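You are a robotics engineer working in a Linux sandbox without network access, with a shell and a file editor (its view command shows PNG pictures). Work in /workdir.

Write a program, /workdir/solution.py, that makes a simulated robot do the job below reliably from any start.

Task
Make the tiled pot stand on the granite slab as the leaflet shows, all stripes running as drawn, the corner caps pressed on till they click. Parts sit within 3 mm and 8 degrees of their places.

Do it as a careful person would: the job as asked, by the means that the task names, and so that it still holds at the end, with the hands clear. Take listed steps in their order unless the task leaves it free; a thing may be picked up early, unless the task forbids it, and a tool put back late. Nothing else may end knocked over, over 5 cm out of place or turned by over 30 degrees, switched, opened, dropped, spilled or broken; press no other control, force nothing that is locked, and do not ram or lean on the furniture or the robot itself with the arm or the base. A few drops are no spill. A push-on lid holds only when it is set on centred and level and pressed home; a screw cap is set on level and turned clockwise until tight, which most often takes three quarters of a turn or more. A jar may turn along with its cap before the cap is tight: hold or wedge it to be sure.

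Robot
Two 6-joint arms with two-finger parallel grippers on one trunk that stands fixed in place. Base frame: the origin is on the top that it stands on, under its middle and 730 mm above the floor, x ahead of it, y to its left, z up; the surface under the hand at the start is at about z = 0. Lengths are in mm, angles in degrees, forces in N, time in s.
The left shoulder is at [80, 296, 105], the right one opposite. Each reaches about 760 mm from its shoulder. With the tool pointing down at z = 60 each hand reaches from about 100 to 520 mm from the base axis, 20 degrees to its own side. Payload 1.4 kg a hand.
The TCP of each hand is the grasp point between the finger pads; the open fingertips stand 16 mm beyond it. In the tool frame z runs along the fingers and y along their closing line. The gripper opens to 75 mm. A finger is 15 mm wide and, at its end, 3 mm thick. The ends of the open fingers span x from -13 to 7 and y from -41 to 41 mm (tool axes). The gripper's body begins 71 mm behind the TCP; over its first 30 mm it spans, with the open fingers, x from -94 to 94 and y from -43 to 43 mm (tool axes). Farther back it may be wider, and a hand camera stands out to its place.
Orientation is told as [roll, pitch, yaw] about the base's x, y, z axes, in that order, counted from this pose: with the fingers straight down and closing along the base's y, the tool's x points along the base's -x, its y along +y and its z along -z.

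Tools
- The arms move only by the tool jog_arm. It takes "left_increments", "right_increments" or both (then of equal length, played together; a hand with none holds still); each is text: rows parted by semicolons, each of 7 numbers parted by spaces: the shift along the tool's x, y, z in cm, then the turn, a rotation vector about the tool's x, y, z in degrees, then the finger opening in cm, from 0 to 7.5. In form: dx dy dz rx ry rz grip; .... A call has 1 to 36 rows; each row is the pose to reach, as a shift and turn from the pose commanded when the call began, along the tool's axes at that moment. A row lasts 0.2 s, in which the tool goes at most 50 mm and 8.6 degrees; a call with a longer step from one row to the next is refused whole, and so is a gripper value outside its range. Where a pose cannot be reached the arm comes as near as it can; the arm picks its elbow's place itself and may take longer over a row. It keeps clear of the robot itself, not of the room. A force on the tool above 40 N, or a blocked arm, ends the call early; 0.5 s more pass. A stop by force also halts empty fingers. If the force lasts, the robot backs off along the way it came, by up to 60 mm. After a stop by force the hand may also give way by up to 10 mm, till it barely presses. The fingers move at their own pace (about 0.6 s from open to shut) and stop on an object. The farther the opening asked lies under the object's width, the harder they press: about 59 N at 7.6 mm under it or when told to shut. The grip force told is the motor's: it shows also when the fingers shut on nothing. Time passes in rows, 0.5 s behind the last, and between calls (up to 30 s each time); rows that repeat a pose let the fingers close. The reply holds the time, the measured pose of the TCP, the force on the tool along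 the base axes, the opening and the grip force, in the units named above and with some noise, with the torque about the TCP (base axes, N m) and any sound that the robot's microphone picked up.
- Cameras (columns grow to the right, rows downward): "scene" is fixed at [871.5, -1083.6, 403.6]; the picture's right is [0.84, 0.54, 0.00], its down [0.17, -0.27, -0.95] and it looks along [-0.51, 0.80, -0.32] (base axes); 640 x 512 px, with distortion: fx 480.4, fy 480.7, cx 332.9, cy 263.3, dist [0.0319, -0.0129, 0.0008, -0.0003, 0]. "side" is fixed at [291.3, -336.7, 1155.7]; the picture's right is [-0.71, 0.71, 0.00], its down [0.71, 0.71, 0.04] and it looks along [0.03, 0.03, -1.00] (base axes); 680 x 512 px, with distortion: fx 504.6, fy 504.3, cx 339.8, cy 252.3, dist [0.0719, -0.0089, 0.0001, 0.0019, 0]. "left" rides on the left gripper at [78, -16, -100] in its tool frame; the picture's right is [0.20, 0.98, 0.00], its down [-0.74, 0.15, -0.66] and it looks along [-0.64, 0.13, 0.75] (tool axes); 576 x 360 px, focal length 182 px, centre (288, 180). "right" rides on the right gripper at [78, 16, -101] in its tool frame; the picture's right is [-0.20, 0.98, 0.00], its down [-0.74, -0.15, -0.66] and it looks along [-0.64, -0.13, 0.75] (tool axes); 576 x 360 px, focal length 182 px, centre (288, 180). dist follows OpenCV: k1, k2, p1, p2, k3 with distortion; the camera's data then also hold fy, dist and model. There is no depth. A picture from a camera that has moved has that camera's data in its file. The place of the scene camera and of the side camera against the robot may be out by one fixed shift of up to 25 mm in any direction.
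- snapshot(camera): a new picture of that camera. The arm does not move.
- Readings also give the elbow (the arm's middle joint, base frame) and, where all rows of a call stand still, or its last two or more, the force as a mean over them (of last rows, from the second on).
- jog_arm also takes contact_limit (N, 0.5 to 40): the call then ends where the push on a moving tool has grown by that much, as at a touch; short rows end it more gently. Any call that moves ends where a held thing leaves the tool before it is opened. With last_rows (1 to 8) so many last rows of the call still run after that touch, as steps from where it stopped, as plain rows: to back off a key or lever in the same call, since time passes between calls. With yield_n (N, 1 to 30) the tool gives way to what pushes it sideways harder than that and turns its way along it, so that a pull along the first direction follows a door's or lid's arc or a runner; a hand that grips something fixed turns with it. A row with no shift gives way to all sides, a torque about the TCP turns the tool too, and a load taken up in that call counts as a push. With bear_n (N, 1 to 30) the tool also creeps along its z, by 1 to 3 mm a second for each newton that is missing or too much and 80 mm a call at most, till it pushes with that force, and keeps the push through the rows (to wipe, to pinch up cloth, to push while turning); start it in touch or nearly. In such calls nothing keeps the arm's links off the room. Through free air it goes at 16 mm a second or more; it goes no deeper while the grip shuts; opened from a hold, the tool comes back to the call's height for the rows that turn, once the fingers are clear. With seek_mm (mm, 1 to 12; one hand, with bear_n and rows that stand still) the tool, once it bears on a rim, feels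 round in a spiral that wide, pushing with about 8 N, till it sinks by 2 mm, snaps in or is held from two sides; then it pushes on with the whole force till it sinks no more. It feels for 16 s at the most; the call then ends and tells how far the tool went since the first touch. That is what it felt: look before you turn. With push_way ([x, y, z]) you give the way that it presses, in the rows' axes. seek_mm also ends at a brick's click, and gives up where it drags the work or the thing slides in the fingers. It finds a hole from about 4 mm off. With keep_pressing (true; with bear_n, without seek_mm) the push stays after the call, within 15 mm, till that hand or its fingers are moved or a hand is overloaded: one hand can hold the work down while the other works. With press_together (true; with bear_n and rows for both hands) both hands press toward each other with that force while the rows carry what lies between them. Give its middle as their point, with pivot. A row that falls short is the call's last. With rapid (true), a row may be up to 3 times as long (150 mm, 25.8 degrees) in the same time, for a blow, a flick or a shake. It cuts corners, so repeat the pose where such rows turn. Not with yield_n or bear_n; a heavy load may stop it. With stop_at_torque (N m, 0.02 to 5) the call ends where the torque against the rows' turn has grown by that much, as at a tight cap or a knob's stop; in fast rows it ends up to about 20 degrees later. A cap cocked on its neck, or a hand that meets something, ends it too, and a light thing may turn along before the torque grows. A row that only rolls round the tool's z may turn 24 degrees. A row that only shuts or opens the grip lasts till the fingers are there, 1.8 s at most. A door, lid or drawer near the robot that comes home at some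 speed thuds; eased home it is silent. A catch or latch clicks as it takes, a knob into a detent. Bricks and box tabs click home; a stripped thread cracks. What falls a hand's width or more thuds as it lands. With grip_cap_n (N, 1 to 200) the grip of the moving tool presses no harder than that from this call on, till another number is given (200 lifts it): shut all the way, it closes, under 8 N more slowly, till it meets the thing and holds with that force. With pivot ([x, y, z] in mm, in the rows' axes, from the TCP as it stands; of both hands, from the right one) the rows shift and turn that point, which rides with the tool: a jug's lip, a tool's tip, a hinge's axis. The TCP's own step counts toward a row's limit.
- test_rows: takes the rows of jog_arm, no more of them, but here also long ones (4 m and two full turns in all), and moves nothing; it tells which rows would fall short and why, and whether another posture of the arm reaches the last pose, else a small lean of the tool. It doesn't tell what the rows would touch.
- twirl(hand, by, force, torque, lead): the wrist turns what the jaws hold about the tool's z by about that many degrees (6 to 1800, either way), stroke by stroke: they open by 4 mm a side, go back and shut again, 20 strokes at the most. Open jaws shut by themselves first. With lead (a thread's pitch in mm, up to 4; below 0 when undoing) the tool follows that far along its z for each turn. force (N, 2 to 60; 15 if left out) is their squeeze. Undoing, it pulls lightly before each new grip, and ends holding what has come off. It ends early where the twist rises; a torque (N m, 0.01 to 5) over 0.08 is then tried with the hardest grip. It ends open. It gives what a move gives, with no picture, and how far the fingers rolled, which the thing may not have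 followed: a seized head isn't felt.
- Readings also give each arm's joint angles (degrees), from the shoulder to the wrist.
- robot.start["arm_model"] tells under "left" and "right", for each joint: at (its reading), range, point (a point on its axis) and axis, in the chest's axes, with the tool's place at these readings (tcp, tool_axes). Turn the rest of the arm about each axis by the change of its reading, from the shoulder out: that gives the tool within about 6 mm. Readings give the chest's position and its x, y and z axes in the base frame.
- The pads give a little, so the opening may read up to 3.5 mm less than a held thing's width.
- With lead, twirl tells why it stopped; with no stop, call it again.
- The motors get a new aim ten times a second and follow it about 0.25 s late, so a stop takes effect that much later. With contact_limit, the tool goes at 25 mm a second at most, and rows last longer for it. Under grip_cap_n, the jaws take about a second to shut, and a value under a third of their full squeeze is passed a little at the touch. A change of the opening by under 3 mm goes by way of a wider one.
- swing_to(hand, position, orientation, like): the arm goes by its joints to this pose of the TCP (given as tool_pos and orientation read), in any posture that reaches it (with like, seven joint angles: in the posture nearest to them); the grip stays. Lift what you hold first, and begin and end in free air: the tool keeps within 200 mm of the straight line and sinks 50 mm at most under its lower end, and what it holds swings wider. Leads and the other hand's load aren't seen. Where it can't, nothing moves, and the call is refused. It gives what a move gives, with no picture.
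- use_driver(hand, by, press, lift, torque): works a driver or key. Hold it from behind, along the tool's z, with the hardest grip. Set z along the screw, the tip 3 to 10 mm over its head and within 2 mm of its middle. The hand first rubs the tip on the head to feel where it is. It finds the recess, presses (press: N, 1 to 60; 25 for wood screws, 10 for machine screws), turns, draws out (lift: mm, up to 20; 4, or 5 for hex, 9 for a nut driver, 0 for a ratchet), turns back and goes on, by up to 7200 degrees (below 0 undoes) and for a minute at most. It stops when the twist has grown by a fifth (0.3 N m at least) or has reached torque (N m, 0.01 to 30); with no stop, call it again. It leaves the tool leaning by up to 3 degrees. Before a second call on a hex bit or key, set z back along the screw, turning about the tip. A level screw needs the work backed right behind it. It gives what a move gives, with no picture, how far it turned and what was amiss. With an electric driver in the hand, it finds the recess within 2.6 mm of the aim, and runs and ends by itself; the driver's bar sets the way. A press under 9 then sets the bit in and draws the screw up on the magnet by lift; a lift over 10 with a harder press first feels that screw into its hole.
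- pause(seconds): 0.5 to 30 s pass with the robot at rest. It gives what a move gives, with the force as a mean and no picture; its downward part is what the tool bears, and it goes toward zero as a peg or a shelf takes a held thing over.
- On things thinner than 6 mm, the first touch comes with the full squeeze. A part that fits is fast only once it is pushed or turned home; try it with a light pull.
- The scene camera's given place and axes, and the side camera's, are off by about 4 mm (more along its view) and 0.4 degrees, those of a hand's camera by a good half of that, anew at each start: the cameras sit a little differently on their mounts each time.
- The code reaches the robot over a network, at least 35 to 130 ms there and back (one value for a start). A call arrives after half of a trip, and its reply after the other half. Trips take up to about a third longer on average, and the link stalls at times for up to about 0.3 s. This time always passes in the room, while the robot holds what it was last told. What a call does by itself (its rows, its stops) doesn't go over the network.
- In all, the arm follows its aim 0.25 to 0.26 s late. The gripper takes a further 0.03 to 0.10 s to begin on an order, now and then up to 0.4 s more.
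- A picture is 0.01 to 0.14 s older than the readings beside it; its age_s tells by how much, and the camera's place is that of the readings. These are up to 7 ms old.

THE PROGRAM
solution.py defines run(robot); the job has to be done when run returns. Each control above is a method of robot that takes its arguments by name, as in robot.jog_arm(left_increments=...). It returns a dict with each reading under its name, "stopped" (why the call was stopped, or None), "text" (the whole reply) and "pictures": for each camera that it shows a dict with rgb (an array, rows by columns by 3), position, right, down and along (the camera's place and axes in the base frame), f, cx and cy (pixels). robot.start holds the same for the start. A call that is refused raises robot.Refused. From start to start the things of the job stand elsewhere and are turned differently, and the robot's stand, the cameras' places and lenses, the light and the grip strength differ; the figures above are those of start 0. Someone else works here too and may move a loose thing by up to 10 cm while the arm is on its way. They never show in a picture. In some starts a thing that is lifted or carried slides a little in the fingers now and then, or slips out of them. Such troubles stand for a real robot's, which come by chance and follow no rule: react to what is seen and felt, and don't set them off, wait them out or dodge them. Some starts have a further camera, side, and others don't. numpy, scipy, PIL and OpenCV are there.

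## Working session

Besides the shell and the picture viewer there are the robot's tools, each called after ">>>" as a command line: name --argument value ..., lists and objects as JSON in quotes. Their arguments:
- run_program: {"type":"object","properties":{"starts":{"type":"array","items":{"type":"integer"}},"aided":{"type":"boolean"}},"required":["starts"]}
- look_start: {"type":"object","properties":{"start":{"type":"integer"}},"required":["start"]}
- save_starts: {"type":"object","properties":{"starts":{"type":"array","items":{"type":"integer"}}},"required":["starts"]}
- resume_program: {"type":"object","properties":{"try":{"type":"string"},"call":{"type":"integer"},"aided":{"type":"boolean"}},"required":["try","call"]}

Start 0 reads:
clock: 0.0
left_tool_pos: [384.6, 221.4, 138.9]
left_orientation: [-0.3, 1.5, -0.1]
left_ft_force: [-0.8, 0.5, 0.8]
left_moment: [0.0, -0.04, 0.01]
left_gripper_width: 74.9
left_grasp_force: 0.0
left_joint angles: [11.8, 25.4, 0.0, 70.5, 85.6, 89.4, 11.8]
left_elbow: [192.9, 272.3, 345.1]
right_tool_pos: [398.8, -294.6, 120.4]
right_orientation: [0.6, 1.1, 0.0]
right_ft_force: [-0.8, 0.1, 0.5]
right_moment: [0.03, 0.01, 0.0]
right_gripper_width: 75.1
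right_grasp_force: 0.1
right_joint angles: [0.6, 26.0, 0.0, 73.7, 81.3, 89.4, 0.5]
right_elbow: [198.0, -299.0, 343.4]
chest position: [0.1, 0.0, 105.0]
chest axes: [[1.0, 0.0, 0.0], [0.0, 1.0, 0.0], [0.0, 0.0, 1.0]]
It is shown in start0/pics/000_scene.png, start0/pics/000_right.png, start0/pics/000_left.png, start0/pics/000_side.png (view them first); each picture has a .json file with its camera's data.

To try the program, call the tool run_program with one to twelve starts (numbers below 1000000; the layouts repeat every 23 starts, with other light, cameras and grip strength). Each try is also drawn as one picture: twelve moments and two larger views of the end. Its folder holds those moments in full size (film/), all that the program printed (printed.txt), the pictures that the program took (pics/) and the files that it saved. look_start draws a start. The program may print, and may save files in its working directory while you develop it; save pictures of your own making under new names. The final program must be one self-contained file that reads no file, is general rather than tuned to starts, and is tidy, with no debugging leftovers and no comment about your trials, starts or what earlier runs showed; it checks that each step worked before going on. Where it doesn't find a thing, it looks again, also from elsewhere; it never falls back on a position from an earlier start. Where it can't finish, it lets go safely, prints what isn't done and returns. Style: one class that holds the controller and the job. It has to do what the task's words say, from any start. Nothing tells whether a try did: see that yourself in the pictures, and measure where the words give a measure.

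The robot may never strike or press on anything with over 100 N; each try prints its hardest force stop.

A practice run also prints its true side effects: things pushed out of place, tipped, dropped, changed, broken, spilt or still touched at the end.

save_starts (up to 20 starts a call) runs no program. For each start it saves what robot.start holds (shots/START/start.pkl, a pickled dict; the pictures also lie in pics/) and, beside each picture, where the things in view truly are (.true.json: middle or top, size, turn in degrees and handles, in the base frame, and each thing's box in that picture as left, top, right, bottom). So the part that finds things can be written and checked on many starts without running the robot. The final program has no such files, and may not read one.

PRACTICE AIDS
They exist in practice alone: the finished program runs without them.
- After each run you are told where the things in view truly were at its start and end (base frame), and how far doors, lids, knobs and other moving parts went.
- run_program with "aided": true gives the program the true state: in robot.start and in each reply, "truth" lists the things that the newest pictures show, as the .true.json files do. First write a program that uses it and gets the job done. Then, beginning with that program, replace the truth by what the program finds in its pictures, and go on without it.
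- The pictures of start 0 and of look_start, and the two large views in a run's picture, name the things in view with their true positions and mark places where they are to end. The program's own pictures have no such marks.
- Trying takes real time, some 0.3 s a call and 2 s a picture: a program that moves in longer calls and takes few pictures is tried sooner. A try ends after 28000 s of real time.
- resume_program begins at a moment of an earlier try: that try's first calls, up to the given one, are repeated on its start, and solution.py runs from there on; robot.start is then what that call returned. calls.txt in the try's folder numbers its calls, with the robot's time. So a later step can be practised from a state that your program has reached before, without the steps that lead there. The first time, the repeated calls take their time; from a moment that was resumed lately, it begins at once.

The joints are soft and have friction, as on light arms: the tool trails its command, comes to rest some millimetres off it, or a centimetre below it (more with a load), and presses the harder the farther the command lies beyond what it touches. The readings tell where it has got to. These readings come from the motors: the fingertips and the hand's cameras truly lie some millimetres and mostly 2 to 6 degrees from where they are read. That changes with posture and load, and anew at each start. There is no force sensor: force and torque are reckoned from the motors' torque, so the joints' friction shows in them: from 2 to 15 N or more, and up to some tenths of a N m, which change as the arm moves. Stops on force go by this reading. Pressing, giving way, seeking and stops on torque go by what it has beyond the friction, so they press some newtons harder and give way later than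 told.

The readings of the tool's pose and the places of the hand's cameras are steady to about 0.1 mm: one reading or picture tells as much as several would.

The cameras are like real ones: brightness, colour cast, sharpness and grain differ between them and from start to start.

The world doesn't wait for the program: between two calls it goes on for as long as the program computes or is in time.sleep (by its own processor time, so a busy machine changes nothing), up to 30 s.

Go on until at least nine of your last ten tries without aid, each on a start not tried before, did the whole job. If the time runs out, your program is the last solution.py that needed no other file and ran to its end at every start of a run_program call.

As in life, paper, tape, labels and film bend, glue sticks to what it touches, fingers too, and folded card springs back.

```bash
cd /workdir; ls -laR . | head -50; cat start0/pics/*.json; nproc; python3 -V; pip list 2>/dev/null
```

```text
.:
total 16
drwxr-xr-x  4 agent agent 4096 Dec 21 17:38 .
drwxr-xr-x 22 root  root  4096 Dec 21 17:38 ..
drwxr-xr-x  2 agent agent 4096 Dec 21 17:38 pics
drwxr-xr-x  3 agent agent 4096 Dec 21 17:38 start0

./pics:
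total 8
drwxr-xr-x 2 agent agent 4096 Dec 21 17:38 .
drwxr-xr-x 4 agent agent 4096 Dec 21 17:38 ..

./start0:
total 12
drwxr-xr-x 3 agent agent 4096 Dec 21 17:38 .
drwxr-xr-x 4 agent agent 4096 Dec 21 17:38 ..
drwxr-xr-x 2 agent agent 4096 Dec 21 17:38 pics

./start0/pics:
total 1368
drwxr-xr-x 2 agent agent   4096 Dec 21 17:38 .
drwxr-xr-x 3 agent agent   4096 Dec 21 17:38 ..
-rw-r--r-- 1 agent agent    194 Jan  1  1970 000_left.json
-rw-r--r-- 1 agent agent 268858 Jan  1  1970 000_left.png
-rw-r--r-- 1 agent agent    196 Jan  1  1970 000_right.json
-rw-r--r-- 1 agent agent 268555 Jan  1  1970 000_right.png
-rw-r--r-- 1 agent agent    273 Jan  1  1970 000_scene.json
-rw-r--r-- 1 agent agent 399322 Jan  1  1970 000_scene.png
-rw-r--r-- 1 agent agent    273 Jan  1  1970 000_side.json
-rw-r--r-- 1 agent agent 433044 Jan  1  1970 000_side.png
{"position": [309.7, 205.3, 241.6], "right": [-0.2028, 0.9792, 0.0012], "down": [0.7561, 0.1558, 0.6357], "along": [0.6222, 0.1298, -0.772], "f": 181.8, "cx": 288.0, "cy": 180.0, "age_s": 0.043}{"position": [322.8, -278.7, 222.9], "right": [0.202, 0.9794, 0.0067], "down": [0.7517, -0.1594, 0.6399], "along": [0.6277, -0.1242, -0.7685], "f": 181.8, "cx": 288.0, "cy": 180.0, "age_s": 0.021}{"position": [871.5, -1083.6, 403.6], "right": [0.8429, 0.5381, 0.0], "down": [0.1745, -0.2733, -0.946], "along": [-0.509, 0.7974, -0.3243], "f": 480.4, "cx": 332.9, "cy": 263.3, "fy": 480.7, "dist": [0.0319, -0.0129, 0.0008, -0.0003, 0], "model": "radial", "age_s": 0.078}{"position": [291.3, -336.7, 1155.7], "right": [-0.7071, 0.7071, 0.0008], "down": [0.7065, 0.7065, 0.0417], "along": [0.0289, 0.03, -0.9991], "f": 504.6, "cx": 339.8, "cy": 252.3, "fy": 504.3, "dist": [0.0719, -0.0089, 0.0001, 0.0019, 0], "model": "radial", "age_s": 0.095}2
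Python 3.13.15
```

View /workdir/start0/pics/000_scene.png

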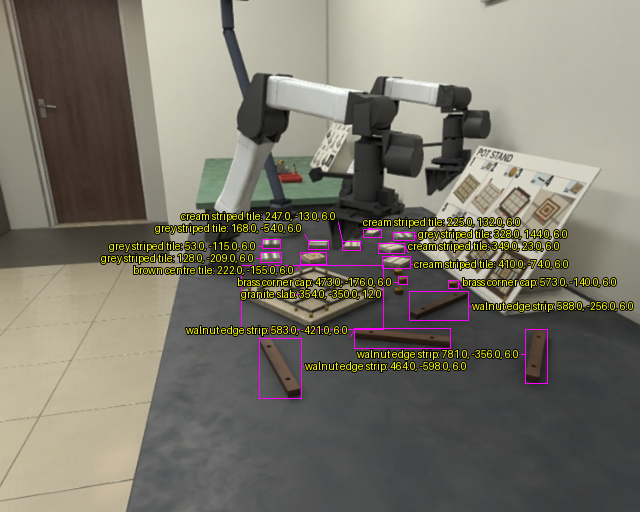

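View /workdir/start0/pics/000_side.png

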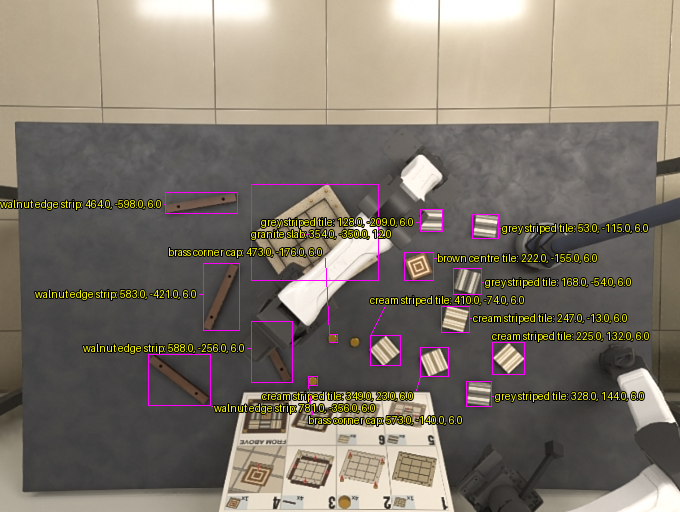

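View /workdir/start0/pics/000_left.png

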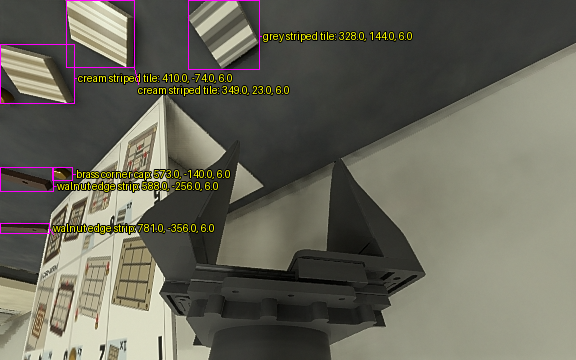

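View /workdir/start0/pics/000_right.png

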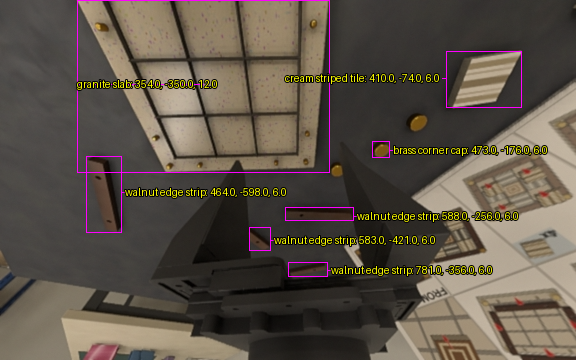

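>>> save_starts --starts '[0,1,2,3,4,5,6,7,8,9,10,11,12,13,14,15,16,17,18,19]'

```text
shots/0: start.pkl, pics/000_scene.true.json, pics/000_right.true.json, pics/000_left.true.json, pics/000_side.true.json
shots/1: start.pkl, pics/000_scene.true.json, pics/000_right.true.json, pics/000_left.true.json, pics/000_side.true.json
shots/2: start.pkl, pics/000_scene.true.json, pics/000_right.true.json, pics/000_left.true.json, pics/000_side.true.json
shots/3: start.pkl, pics/000_scene.true.json, pics/000_right.true.json, pics/000_left.true.json, pics/000_side.true.json
shots/4: start.pkl, pics/000_scene.true.json, pics/000_right.true.json, pics/000_left.true.json, pics/000_side.true.json
shots/5: start.pkl, pics/000_scene.true.json, pics/000_right.true.json, pics/000_left.true.json, pics/000_side.true.json
shots/6: start.pkl, pics/000_scene.true.json, pics/000_right.true.json, pics/000_left.true.json, pics/000_side.true.json
shots/7: start.pkl, pics/000_scene.true.json, pics/000_right.true.json, pics/000_left.true.json, pics/000_side.true.json
shots/8: start.pkl, pics/000_scene.true.json, pics/000_right.true.json, pics/000_left.true.json, pics/000_side.true.json
shots/9: start.pkl, pics/000_scene.true.json, pics/000_right.true.json, pics/000_left.true.json, pics/000_side.true.json
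shots/10: start.pkl, pics/000_scene.true.json, pics/000_right.true.json, pics/000_left.true.json, pics/000_side.true.json
shots/11: start.pkl, pics/000_scene.true.json, pics/000_right.true.json, pics/000_left.true.json, pics/000_side.true.json
shots/12: start.pkl, pics/000_scene.true.json, pics/000_right.true.json, pics/000_left.true.json, pics/000_side.true.json
shots/13: start.pkl, pics/000_scene.true.json, pics/000_right.true.json, pics/000_left.true.json, pics/000_side.true.json
shots/14: start.pkl, pics/000_scene.true.json, pics/000_right.true.json, pics/000_left.true.json, pics/000_side.true.json
shots/15: start.pkl, pics/000_scene.true.json, pics/000_right.true.json, pics/000_left.true.json, pics/000_side.true.json
shots/16: start.pkl, pics/000_scene.true.json, pics/000_right.true.json, pics/000_left.true.json, pics/000_side.true.json
shots/17: start.pkl, pics/000_scene.true.json, pics/000_right.true.json, pics/000_left.true.json, pics/000_side.true.json
shots/18: start.pkl, pics/000_scene.true.json, pics/000_right.true.json, pics/000_left.true.json, pics/000_side.true.json
shots/19: start.pkl, pics/000_scene.true.json, pics/000_right.true.json, pics/000_left.true.json, pics/000_side.true.json
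```

```bash
cd /workdir; ls -R shots | head -40; cat shots/0/pics/*side*.true.json; python3 -c "
import numpy, scipy, cv2, PIL
print(numpy.__version__, scipy.__version__, cv2.__version__, PIL.__version__)
import pickle
d=pickle.load(open('shots/0/start.pkl','rb'))
for k,v in d.items():
    if k=='pictures':
        for c,p in v.items(): print(c,{a:(b if a!='rgb' else b.shape) for a,b in p.items()})
    else: print(k,v)
"; free -g
```

```text
shots:
0
1
10
11
12
13
14
15
16
17
18
19
2
3
4
5
6
7
8
9

shots/0:
pics
start.pkl

shots/0/pics:
000_left.json
000_left.png
000_left.true.json
000_right.json
000_right.png
000_right.true.json
000_scene.json
000_scene.png
000_scene.true.json
000_side.json
000_side.png
000_side.true.json

{"time_s": 0.0, "things": [{"name": "granite slab", "centre": [354.0, -350.0, 12.0], "size": [204.0, 204.0, 24.0], "yaw": -101.0, "tilt": 0, "foot_top_z": [0.0, 24.0], "box": [251, 184, 378, 280]}, {"name": "brown centre tile", "centre": [222.0, -155.0, 6.0], "size": [48.0, 48.0, 11.0], "yaw": 66.0, "tilt": 0, "foot_top_z": [0.0, 11.0], "box": [404, 252, 433, 280]}, {"name": "grey striped tile", "centre": [328.0, 144.0, 6.0], "size": [48.0, 48.0, 11.0], "yaw": -51.0, "tilt": 0, "foot_top_z": [0.0, 11.0], "box": [466, 381, 491, 406]}, {"name": "grey striped tile", "centre": [168.0, -54.0, 6.0], "size": [48.0, 48.0, 11.0], "yaw": 28.0, "tilt": 0, "foot_top_z": [0.0, 11.0], "box": [453, 268, 481, 294]}, {"name": "grey striped tile", "centre": [53.0, -115.0, 6.0], "size": [48.0, 48.0, 11.0], "yaw": -52.0, "tilt": 0, "foot_top_z": [0.0, 11.0], "box": [472, 214, 498, 238]}, {"name": "grey striped tile", "centre": [128.0, -209.0, 6.0], "size": [48.0, 48.0, 11.0], "yaw": -47.0, "tilt": 0, "foot_top_z": [0.0, 11.0], "box": [420, 209, 442, 231]}, {"name": "cream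 striped tile", "centre": [410.0, -74.0, 6.0], "size": [48.0, 48.0, 11.0], "yaw": -94.0, "tilt": 0, "foot_top_z": [0.0, 11.0], "box": [370, 335, 400, 365]}, {"name": "cream striped tile", "centre": [225.0, 132.0, 6.0], "size": [48.0, 48.0, 11.0], "yaw": 179.0, "tilt": 0, "foot_top_z": [0.0, 11.0], "box": [492, 342, 524, 374]}, {"name": "cream striped tile", "centre": [349.0, 23.0, 6.0], "size": [48.0, 48.0, 11.0], "yaw": 69.0, "tilt": 0, "foot_top_z": [0.0, 11.0], "box": [420, 347, 448, 376]}, {"name": "cream striped tile", "centre": [247.0, -13.0, 6.0], "size": [48.0, 48.0, 11.0], "yaw": -60.0, "tilt": 0, "foot_top_z": [0.0, 11.0], "box": [441, 306, 469, 332]}, {"name": "walnut edge strip", "centre": [583.0, -421.0, 6.0], "size": [156.0, 18.0, 11.0], "yaw": 21.0, "tilt": 0, "foot_top_z": [0.0, 11.0], "box": [203, 263, 239, 330]}, {"name": "walnut edge strip", "centre": [588.0, -256.0, 6.0], "size": [156.0, 18.0, 11.0], "yaw": -107.0, "tilt": 0, "foot_top_z": [0.0, 11.0], "box": [251, 321, 292, 382]}, {"name": "walnut edge strip", "centre": [464.0, -598.0, 6.0], "size": [156.0, 18.0, 11.0], "yaw": 145.0, "tilt": 0, "foot_top_z": [0.0, 11.0], "box": [165, 192, 237, 213]}, {"name": "walnut edge strip", "centre": [781.0, -356.0, 6.0], "size": [156.0, 18.0, 11.0], "yaw": -84.0, "tilt": 0, "foot_top_z": [0.0, 11.0], "box": [148, 354, 210, 405]}, {"name": "brass corner cap", "centre": [573.0, -140.0, 6.0], "size": [19.0, 19.0, 11.0], "yaw": -124.0, "tilt": 0, "foot_top_z": [0.0, 11.0], "box": [308, 376, 317, 385]}, {"name": "brass corner cap", "centre": [473.0, -176.0, 6.0], "size": [19.0, 19.0, 11.0], "yaw": -168.0, "tilt": 0, "foot_top_z": [0.0, 11.0], "box": [329, 334, 337, 342]}]}2.3.5 1.16.1 4.12.0 12.3.0
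stopped None
text clock: 0.0
left_tool_pos: [384.6, 221.4, 138.9]
left_orientation: [-0.3, 1.5, -0.1]
left_ft_force: [-0.8, 0.5, 0.8]
left_moment: [0.0, -0.04, 0.01]
left_gripper_width: 74.9
left_grasp_force: 0.0
left_joint angles: [11.8, 25.4, 0.0, 70.5, 85.6, 89.4, 11.8]
left_elbow: [192.9, 272.3, 345.1]
right_tool_pos: [398.8, -294.6, 120.4]
right_orientation: [0.6, 1.1, 0.0]
right_ft_force: [-0.8, 0.1, 0.5]
right_moment: [0.03, 0.01, 0.0]
right_gripper_width: 75.1
right_grasp_force: 0.1
right_joint angles: [0.6, 26.0, 0.0, 73.7, 81.3, 89.4, 0.5]
right_elbow: [198.0, -299.0, 343.4]
chest position: [0.1, 0.0, 105.0]
chest axes: [[1.0, 0.0, 0.0], [0.0, 1.0, 0.0], [0.0, 0.0, 1.0]]
clock 0.0
left_tool_pos [384.6, 221.4, 138.9]
left_orientation [-0.3, 1.5, -0.1]
left_ft_force [-0.8, 0.5, 0.8]
left_moment [0.0, -0.04, 0.01]
left_gripper_width 74.9
left_grasp_force 0.0
left_joint angles [11.8, 25.4, 0.0, 70.5, 85.6, 89.4, 11.8]
left_elbow [192.9, 272.3, 345.1]
right_tool_pos [398.8, -294.6, 120.4]
right_orientation [0.6, 1.1, 0.0]
right_ft_force [-0.8, 0.1, 0.5]
right_moment [0.03, 0.01, 0.0]
right_gripper_width 75.1
right_grasp_force 0.1
right_joint angles [0.6, 26.0, 0.0, 73.7, 81.3, 89.4, 0.5]
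right_elbow [198.0, -299.0, 343.4]
chest position [0.1, 0.0, 105.0]
chest axes [[1.0, 0.0, 0.0], [0.0, 1.0, 0.0], [0.0, 0.0, 1.0]]
scene {'position': array([  871.5, -1083.6,   403.6]), 'right': array([0.8429, 0.5381, 0.    ]), 'down': array([ 0.1745, -0.2733, -0.946 ]), 'along': array([-0.509 ,  0.7974, -0.3243]), 'f': 480.4, 'cx': 332.9, 'cy': 263.3, 'fy': 480.7, 'dist': array([ 0.0319, -0.0129,  0.0008, -0.0003,  0.    ]), 'model': 'radial', 'age_s': 0.078, 'rgb': (512, 640, 3)}
right {'position': array([ 322.8, -278.7,  222.9]), 'right': array([0.202 , 0.9794, 0.0067]), 'down': array([ 0.7517, -0.1594,  0.6399]), 'along': array([ 0.6277, -0.1242, -0.7685]), 'f': 181.8, 'cx': 288.0, 'cy': 180.0, 'age_s': 0.021, 'rgb': (360, 576, 3)}
left {'position': array([309.7, 205.3, 241.6]), 'right': array([-0.2028,  0.9792,  0.0012]), 'down': array([0.7561, 0.1558, 0.6357]), 'along': array([ 0.6222,  0.1298, -0.772 ]), 'f': 181.8, 'cx': 288.0, 'cy': 180.0, 'age_s': 0.043, 'rgb': (360, 576, 3)}
side {'position': array([ 291.3, -336.7, 1155.7]), 'right': array([-0.7071,  0.7071,  0.0008]), 'down': array([0.7065, 0.7065, 0.0417]), 'along': array([ 0.0289,  0.03  , -0.9991]), 'f': 504.6, 'cx': 339.8, 'cy': 252.3, 'fy': 504.3, 'dist': array([ 0.0719, -0.0089,  0.0001,  0.0019,  0.    ]), 'model': 'radial', 'age_s': 0.095, 'rgb': (512, 680, 3)}
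arm_model {'left': {'at': [11.83, 25.38, 0.0, 70.51, 85.55, 89.43, 11.76], 'range': [[-148.0, 173.0], [-88.0, 118.0], [0.0, 0.0], [2.0, 175.0], [-88.0, 88.0], [2.0, 178.0], [-118.0, 118.0]], 'point': [[60.0, 300.0, -40.9], [79.6, 295.9, 0.0], [79.6, 295.9, 0.0], [190.3, 272.7, 238.5], [434.9, 221.5, 273.1], [471.7, 213.8, 198.1], [432.1, 221.7, 163.8]], 'axis': [[0.0, 0.0, -1.0], [0.2049, 0.9788, 0.0], [0.0, 0.0, 0.0], [0.2049, 0.9788, 0.0], [0.2049, 0.9788, 0.0], [0.9785, -0.2049, -0.0253], [0.0269, 0.0046, 0.9996]], 'slides': [False, False, False, False, False, False, False], 'tcp': [384.6, 221.2, 34.0], 'tool_axes': [[-0.9996, 0.0011, 0.0268], [0.0009, 1.0, -0.0046], [-0.0269, -0.0046, -0.9996]]}, 'right': {'at': [0.55, 26.04, 0.0, 73.73, 81.35, 89.37, 0.55], 'range': [[-148.0, 173.0], [-88.0, 118.0], [0.0, 0.0], [2.0, 175.0], [-88.0, 88.0], [2.0, 178.0], [-118.0, 118.0]], 'point': [[60.0, -300.0, -40.9], [80.0, -299.8, 0.0], [80.0, -299.8, 0.0], [195.9, -298.7, 237.2], [447.5, -296.2, 254.8], [485.6, -295.9, 180.0], [445.4, -295.9, 145.5]], 'axis': [[0.0, 0.0, 1.0], [-0.0096, 1.0, 0.0], [0.0, 0.0, 0.0], [-0.0096, 1.0, 0.0], [-0.0096, 1.0, 0.0], [-0.9998, -0.0096, 0.0195], [-0.0196, 0.0108, -0.9997]], 'slides': [False, False, False, False, False, False, False], 'tcp': [398.8, -294.5, 15.4], 'tool_axes': [[-0.9998, 0.0, 0.0196], [0.0002, 0.9999, 0.0108], [-0.0196, 0.0108, -0.9997]]}}
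               total        used        free      shared  buff/cache   available
Mem:               3           0           3           0           0           3
Swap:              0           0           0
```

```bash
cd /workdir; mkdir -p dev; cat > dev/mont.py <<'E'
import pickle,cv2,numpy as np,sys
def load(s): return pickle.load(open(f'/workdir/shots/{s}/start.pkl','rb'))
def mont(ims,cols,scale=1.0):
    h=max(i.shape[0] for i in ims); w=max(i.shape[1] for i in ims)
    rows=(len(ims)+cols-1)//cols
    M=np.zeros((rows*h,cols*w,3),np.uint8)
    for k,i in enumerate(ims):
        M[k//cols*h:k//cols*h+i.shape[0],k%cols*w:k%cols*w+i.shape[1]]=i
    if scale!=1: M=cv2.resize(M,None,fx=scale,fy=scale,interpolation=cv2.INTER_AREA if scale<1 else cv2.INTER_CUBIC)
    return M
def save(p,rgb): cv2.imwrite(p,rgb[...,::-1])
E
cd dev; python3 -c "
from mont import *
for s in range(20):
    d=load(s); print(s,list(d['pictures']),d['left_tool_pos'],d['right_tool_pos'],d['chest position'],[ (c,p['rgb'].shape,p['f'],p['position']) for c,p in d['pictures'].items() if c in('scene','side')])
save('a.png',mont([load(s)['pictures']['scene']['rgb'] for s in range(6)],3))
save('b.png',mont([load(s)['pictures']['side']['rgb'] for s in range(6)],3))
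save('c.png',cv2.resize(load(0)['pictures']['scene']['rgb'][130:330,420:620],None,fx=5,fy=5,interpolation=cv2.INTER_CUBIC))
"
```

```text
0 ['scene', 'right', 'left', 'side'] [384.6, 221.4, 138.9] [398.8, -294.6, 120.4] [0.1, 0.0, 105.0] [('scene', (512, 640, 3), 480.4, array([  871.5, -1083.6,   403.6])), ('side', (512, 680, 3), 504.6, array([ 291.3, -336.7, 1155.7]))]
1 ['scene', 'right', 'left', 'side'] [398.0, 294.6, 119.0] [306.9, -294.7, 126.3] [-0.0, 0.1, 105.1] [('scene', (512, 640, 3), 704.9, array([ 428. , 1169.2,  360. ])), ('side', (512, 680, 3), 552.0, array([ 129.7,  371.6, 1109.3]))]
2 ['scene', 'right', 'left', 'side'] [399.1, 294.7, 114.1] [399.1, -294.4, 120.5] [-0.2, 0.0, 104.9] [('scene', (512, 640, 3), 591.0, array([-195.3, -904.3,  374.4])), ('side', (512, 680, 3), 650.5, array([-157.6, -300.6, 1433.5]))]
3 ['scene', 'right', 'left', 'side'] [398.2, 294.8, 115.7] [188.0, -629.2, 117.5] [-0.1, 0.1, 104.9] [('scene', (512, 640, 3), 704.9, array([ 1016.1, -1220.9,   591.7])), ('side', (512, 680, 3), 519.8, array([ 119.1, -463.7, 1061.4]))]
4 ['scene', 'right', 'left', 'side'] [399.4, 294.8, 116.1] [400.3, -294.9, 119.2] [0.1, 0.0, 105.0] [('scene', (512, 640, 3), 704.9, array([-566.2, -937.3,  612.9])), ('side', (512, 680, 3), 599.0, array([ -49.5, -229.9, 1039.1]))]
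5 ['scene', 'right', 'left', 'side'] [393.5, 295.6, 118.5] [400.6, -294.9, 120.0] [0.1, -0.0, 105.0] [('scene', (512, 640, 3), 704.9, array([-774.2,  287.9,  532.1])), ('side', (512, 680, 3), 423.1, array([ 393.6, -492.7, 1111.9]))]
6 ['scene', 'right', 'left', 'side'] [397.7, 294.5, 116.0] [398.2, -294.9, 120.8] [0.1, 0.0, 105.0] [('scene', (512, 640, 3), 704.9, array([-697.1,  292.1,  572.4])), ('side', (512, 680, 3), 534.1, array([ 197. , -446.5, 1030.5]))]
7 ['scene', 'right', 'left', 'side'] [399.2, 294.4, 110.6] [394.7, -295.2, 127.1] [-0.1, -0.2, 105.2] [('scene', (512, 640, 3), 704.9, array([ -444. , -1099.3,   451.9])), ('side', (512, 680, 3), 542.2, array([ -24.6,  168.4, 1064.7]))]
8 ['scene', 'right', 'left', 'side'] [397.9, 295.2, 115.6] [398.1, -295.0, 121.6] [0.1, -0.1, 105.0] [('scene', (512, 640, 3), 669.7, array([-352.2, -315.9,  384.5])), ('side', (512, 680, 3), 685.7, array([ -99.7,  289.7, 1326. ]))]
9 ['scene', 'right', 'left', 'side'] [398.5, 294.2, 115.8] [398.1, -294.2, 120.7] [-0.2, -0.0, 104.9] [('scene', (512, 640, 3), 704.9, array([ -313.6, -1160.2,   439.7])), ('side', (512, 680, 3), 685.7, array([ -80. ,   75.5, 1061.9]))]
10 ['scene', 'right', 'left', 'side'] [396.8, 295.3, 122.5] [399.4, -294.7, 120.9] [0.1, -0.1, 105.1] [('scene', (512, 640, 3), 674.4, array([-298.1, -651.9,  344.6])), ('side', (512, 680, 3), 646.9, array([ -67.5,   50.2, 1053.7]))]
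11 ['scene', 'right', 'left', 'side'] [397.8, 294.4, 108.2] [400.2, -295.1, 120.8] [0.0, 0.0, 104.7] [('scene', (512, 640, 3), 704.9, array([-762.5, -273.9,  620.1])), ('side', (512, 680, 3), 500.2, array([ 602.6,  315.9, 1112.1]))]
12 ['scene', 'right', 'left', 'side'] [189.7, 631.7, 111.7] [398.3, -295.2, 120.6] [0.2, -0.1, 105.0] [('scene', (512, 640, 3), 594.3, array([ 464. , 1079.4,  454.1])), ('side', (512, 680, 3), 583.1, array([ -21.4,  -37.2, 1099.9]))]
13 ['scene', 'right', 'left', 'side'] [393.0, 294.3, 124.6] [394.6, -295.1, 126.5] [-0.1, 0.0, 105.0] [('scene', (512, 640, 3), 587.3, array([-133.9, -966.3,  518.5])), ('side', (512, 680, 3), 685.7, array([ -89.3, -403.6, 1429.6]))]
14 ['scene', 'right', 'left', 'side'] [398.2, 295.1, 119.6] [397.5, -294.8, 121.1] [0.2, 0.1, 105.0] [('scene', (512, 640, 3), 628.5, array([ 84.1, 992. , 388.5])), ('side', (512, 680, 3), 630.0, array([ 140.1,  443. , 1395.7]))]
15 ['scene', 'right', 'left', 'side'] [398.5, 294.2, 115.9] [397.8, -295.2, 120.8] [-0.0, 0.0, 104.9] [('scene', (512, 640, 3), 704.9, array([-559.5,  922.6,  515.9])), ('side', (512, 680, 3), 685.7, array([ -63.7,   22.3, 1045.3]))]
16 ['scene', 'right', 'left', 'side'] [387.9, 220.1, 126.0] [188.9, -631.0, 118.0] [-0.2, 0.1, 105.0] [('scene', (512, 640, 3), 571.2, array([  788.4, -1097.7,   421.7])), ('side', (512, 680, 3), 685.7, array([ 309.9, -706.6, 1407. ]))]
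17 ['scene', 'right', 'left', 'side'] [396.8, 294.7, 121.7] [394.3, -295.2, 127.1] [-0.2, -0.0, 105.1] [('scene', (512, 640, 3), 640.7, array([-213.9, -644.6,  367.7])), ('side', (512, 680, 3), 685.7, array([  78.5,    4.5, 1054.1]))]
18 ['scene', 'right', 'left', 'side'] [397.1, 295.3, 114.9] [398.7, -294.6, 120.6] [0.0, 0.0, 105.0] [('scene', (512, 640, 3), 704.9, array([ -305.7, -1171.4,   681.1])), ('side', (512, 680, 3), 685.7, array([ -15.2, -391.1, 1405.3]))]
19 ['scene', 'right', 'left', 'side'] [186.4, 627.4, 87.7] [394.5, -295.1, 127.7] [0.0, 0.1, 104.9] [('scene', (512, 640, 3), 444.6, array([-420.7, -413.5,  506.4])), ('side', (512, 680, 3), 513.5, array([  35.6,   62.1, 1117.1]))]
```

View /workdir/dev/a.png

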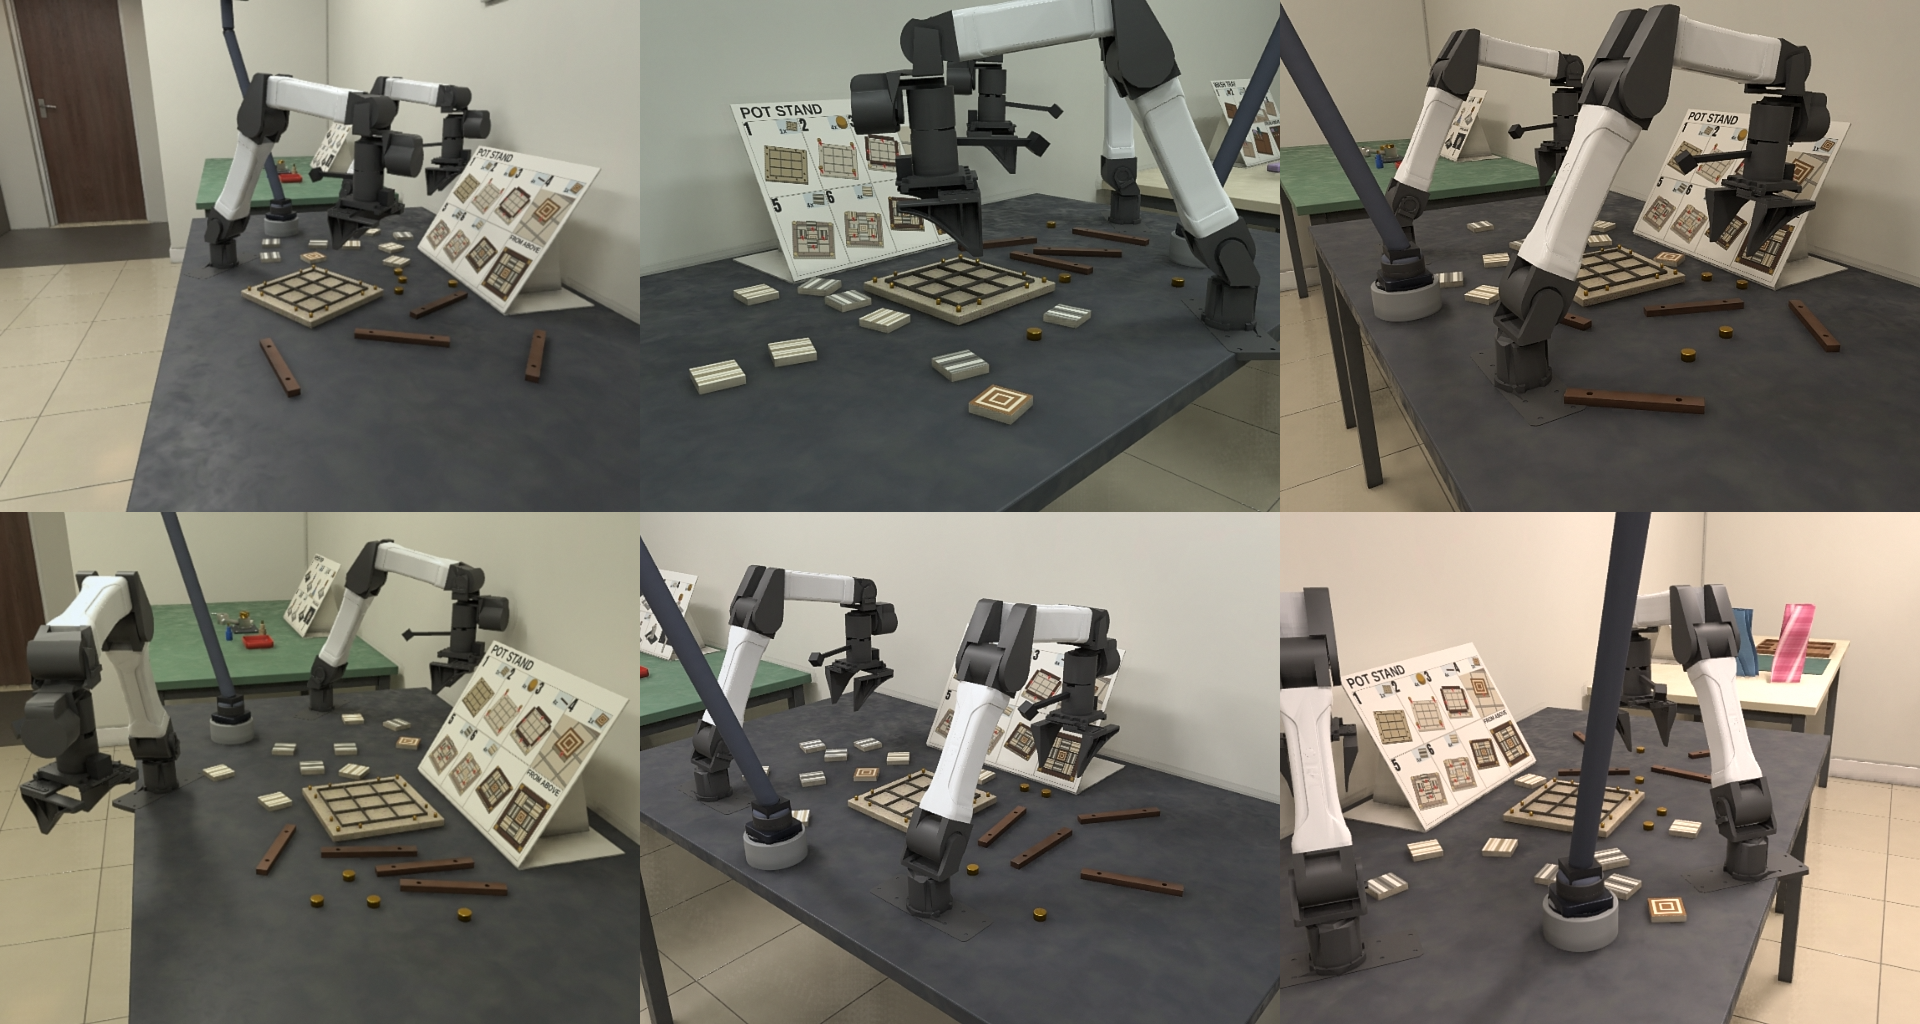

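View /workdir/dev/b.png

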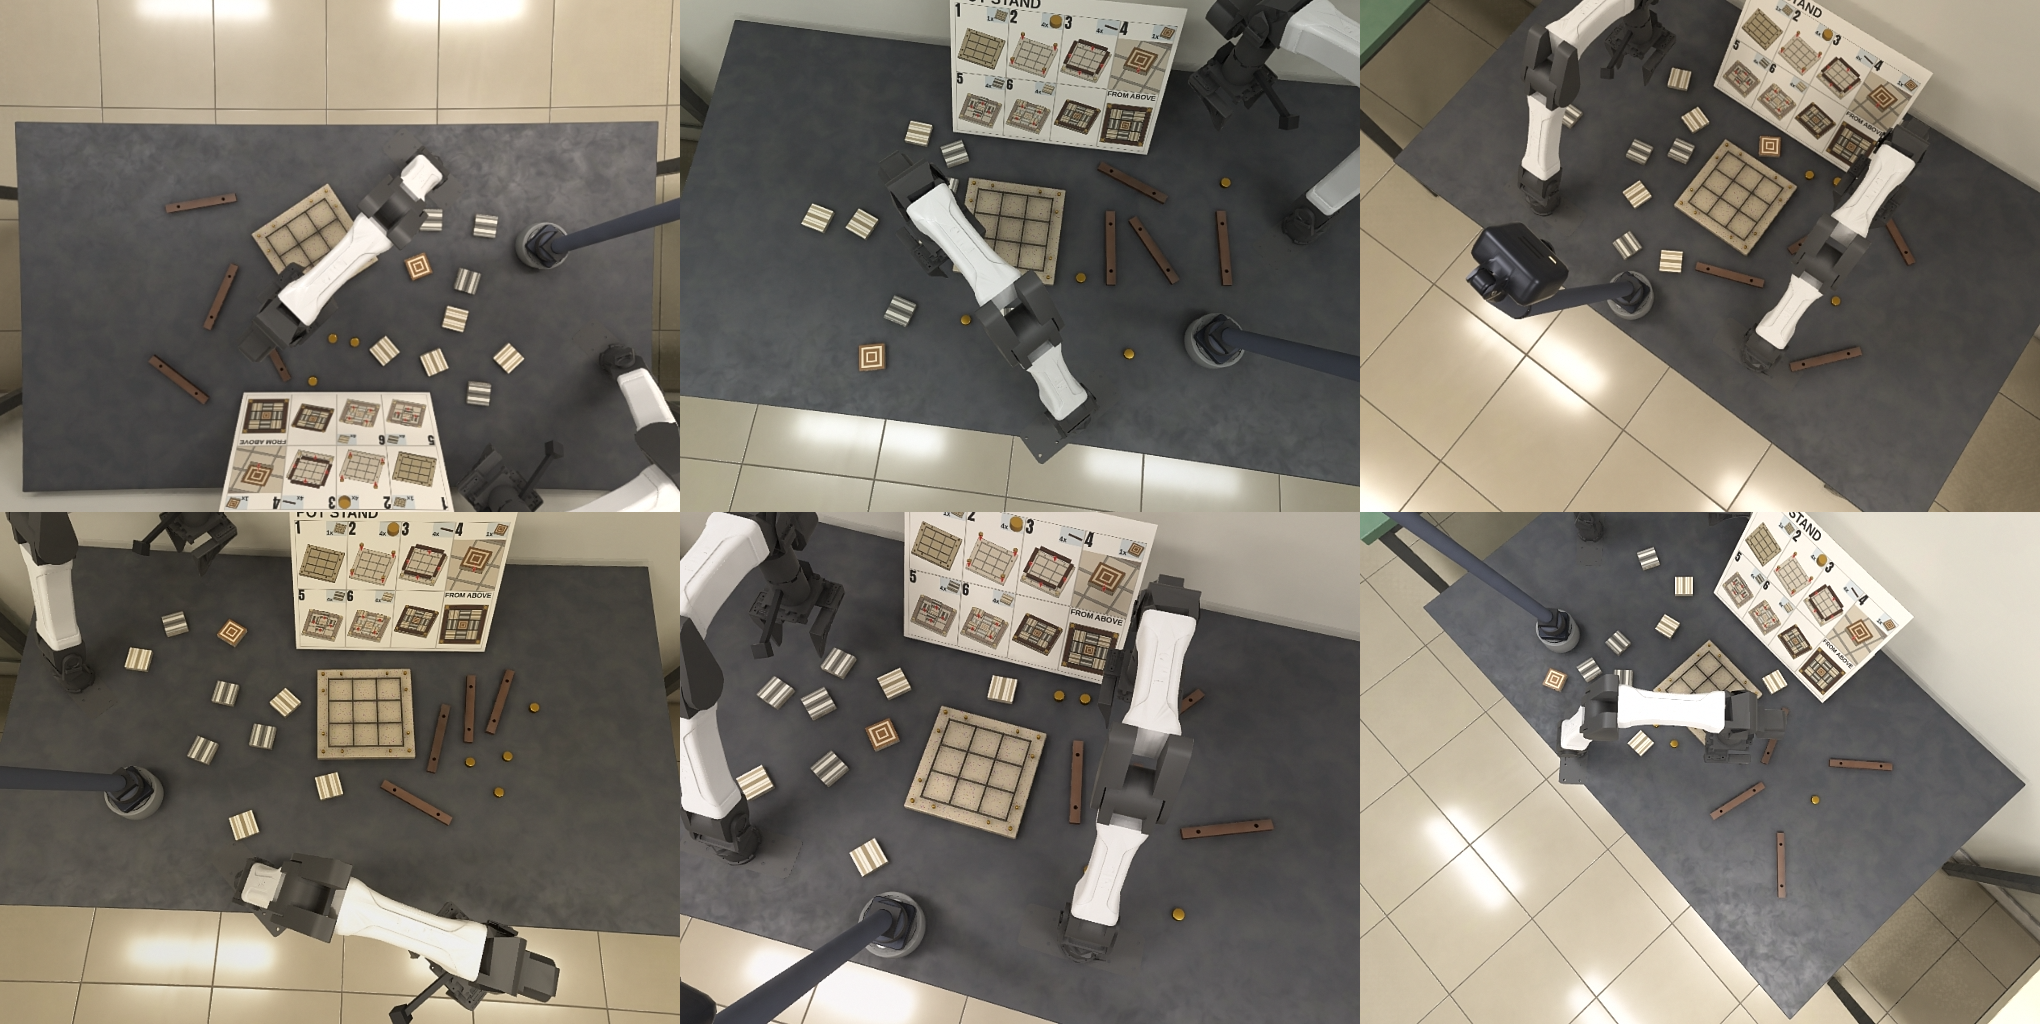

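View /workdir/dev/c.png

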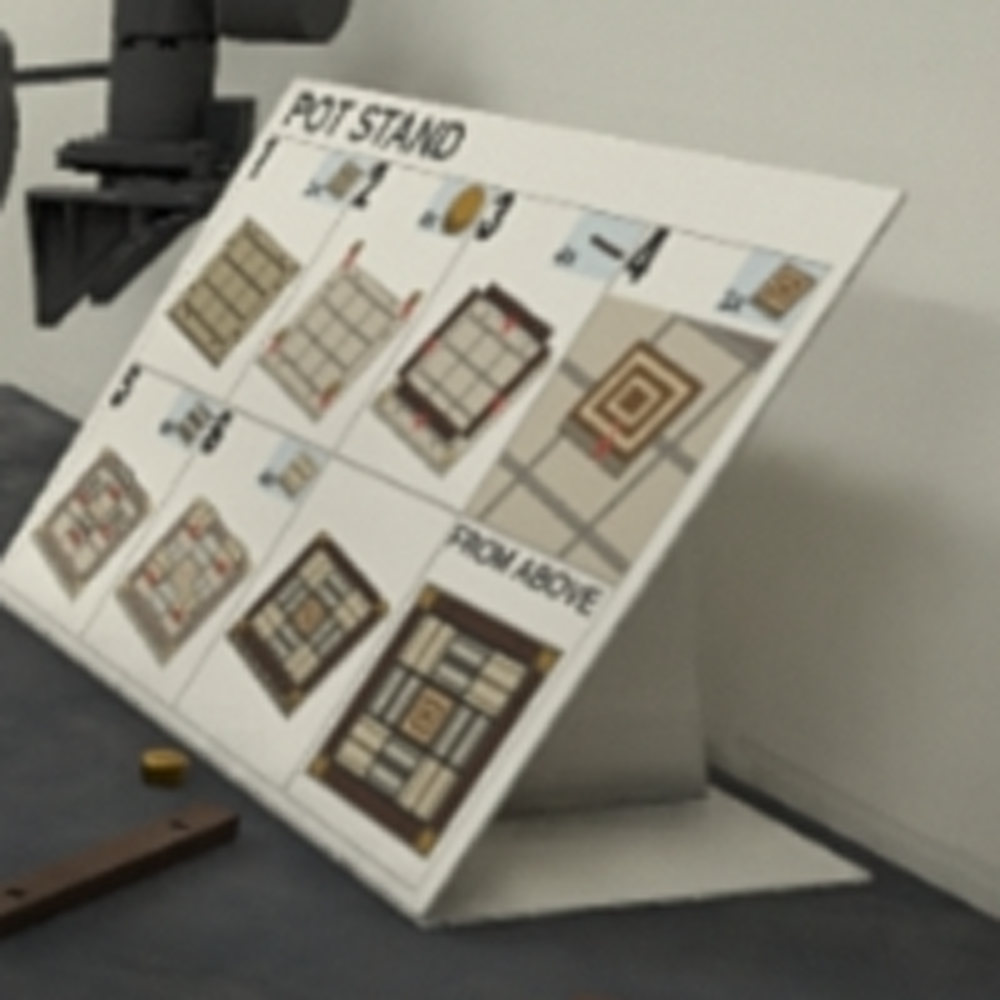

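```bash
cd /workdir/dev; python3 -c "
from mont import *
save('a.png',mont([load(s)['pictures']['side']['rgb'] for s in range(6,12)],3))
save('b.png',mont([load(s)['pictures']['side']['rgb'] for s in range(12,20)],3))
"
```

```text
(no output)
```

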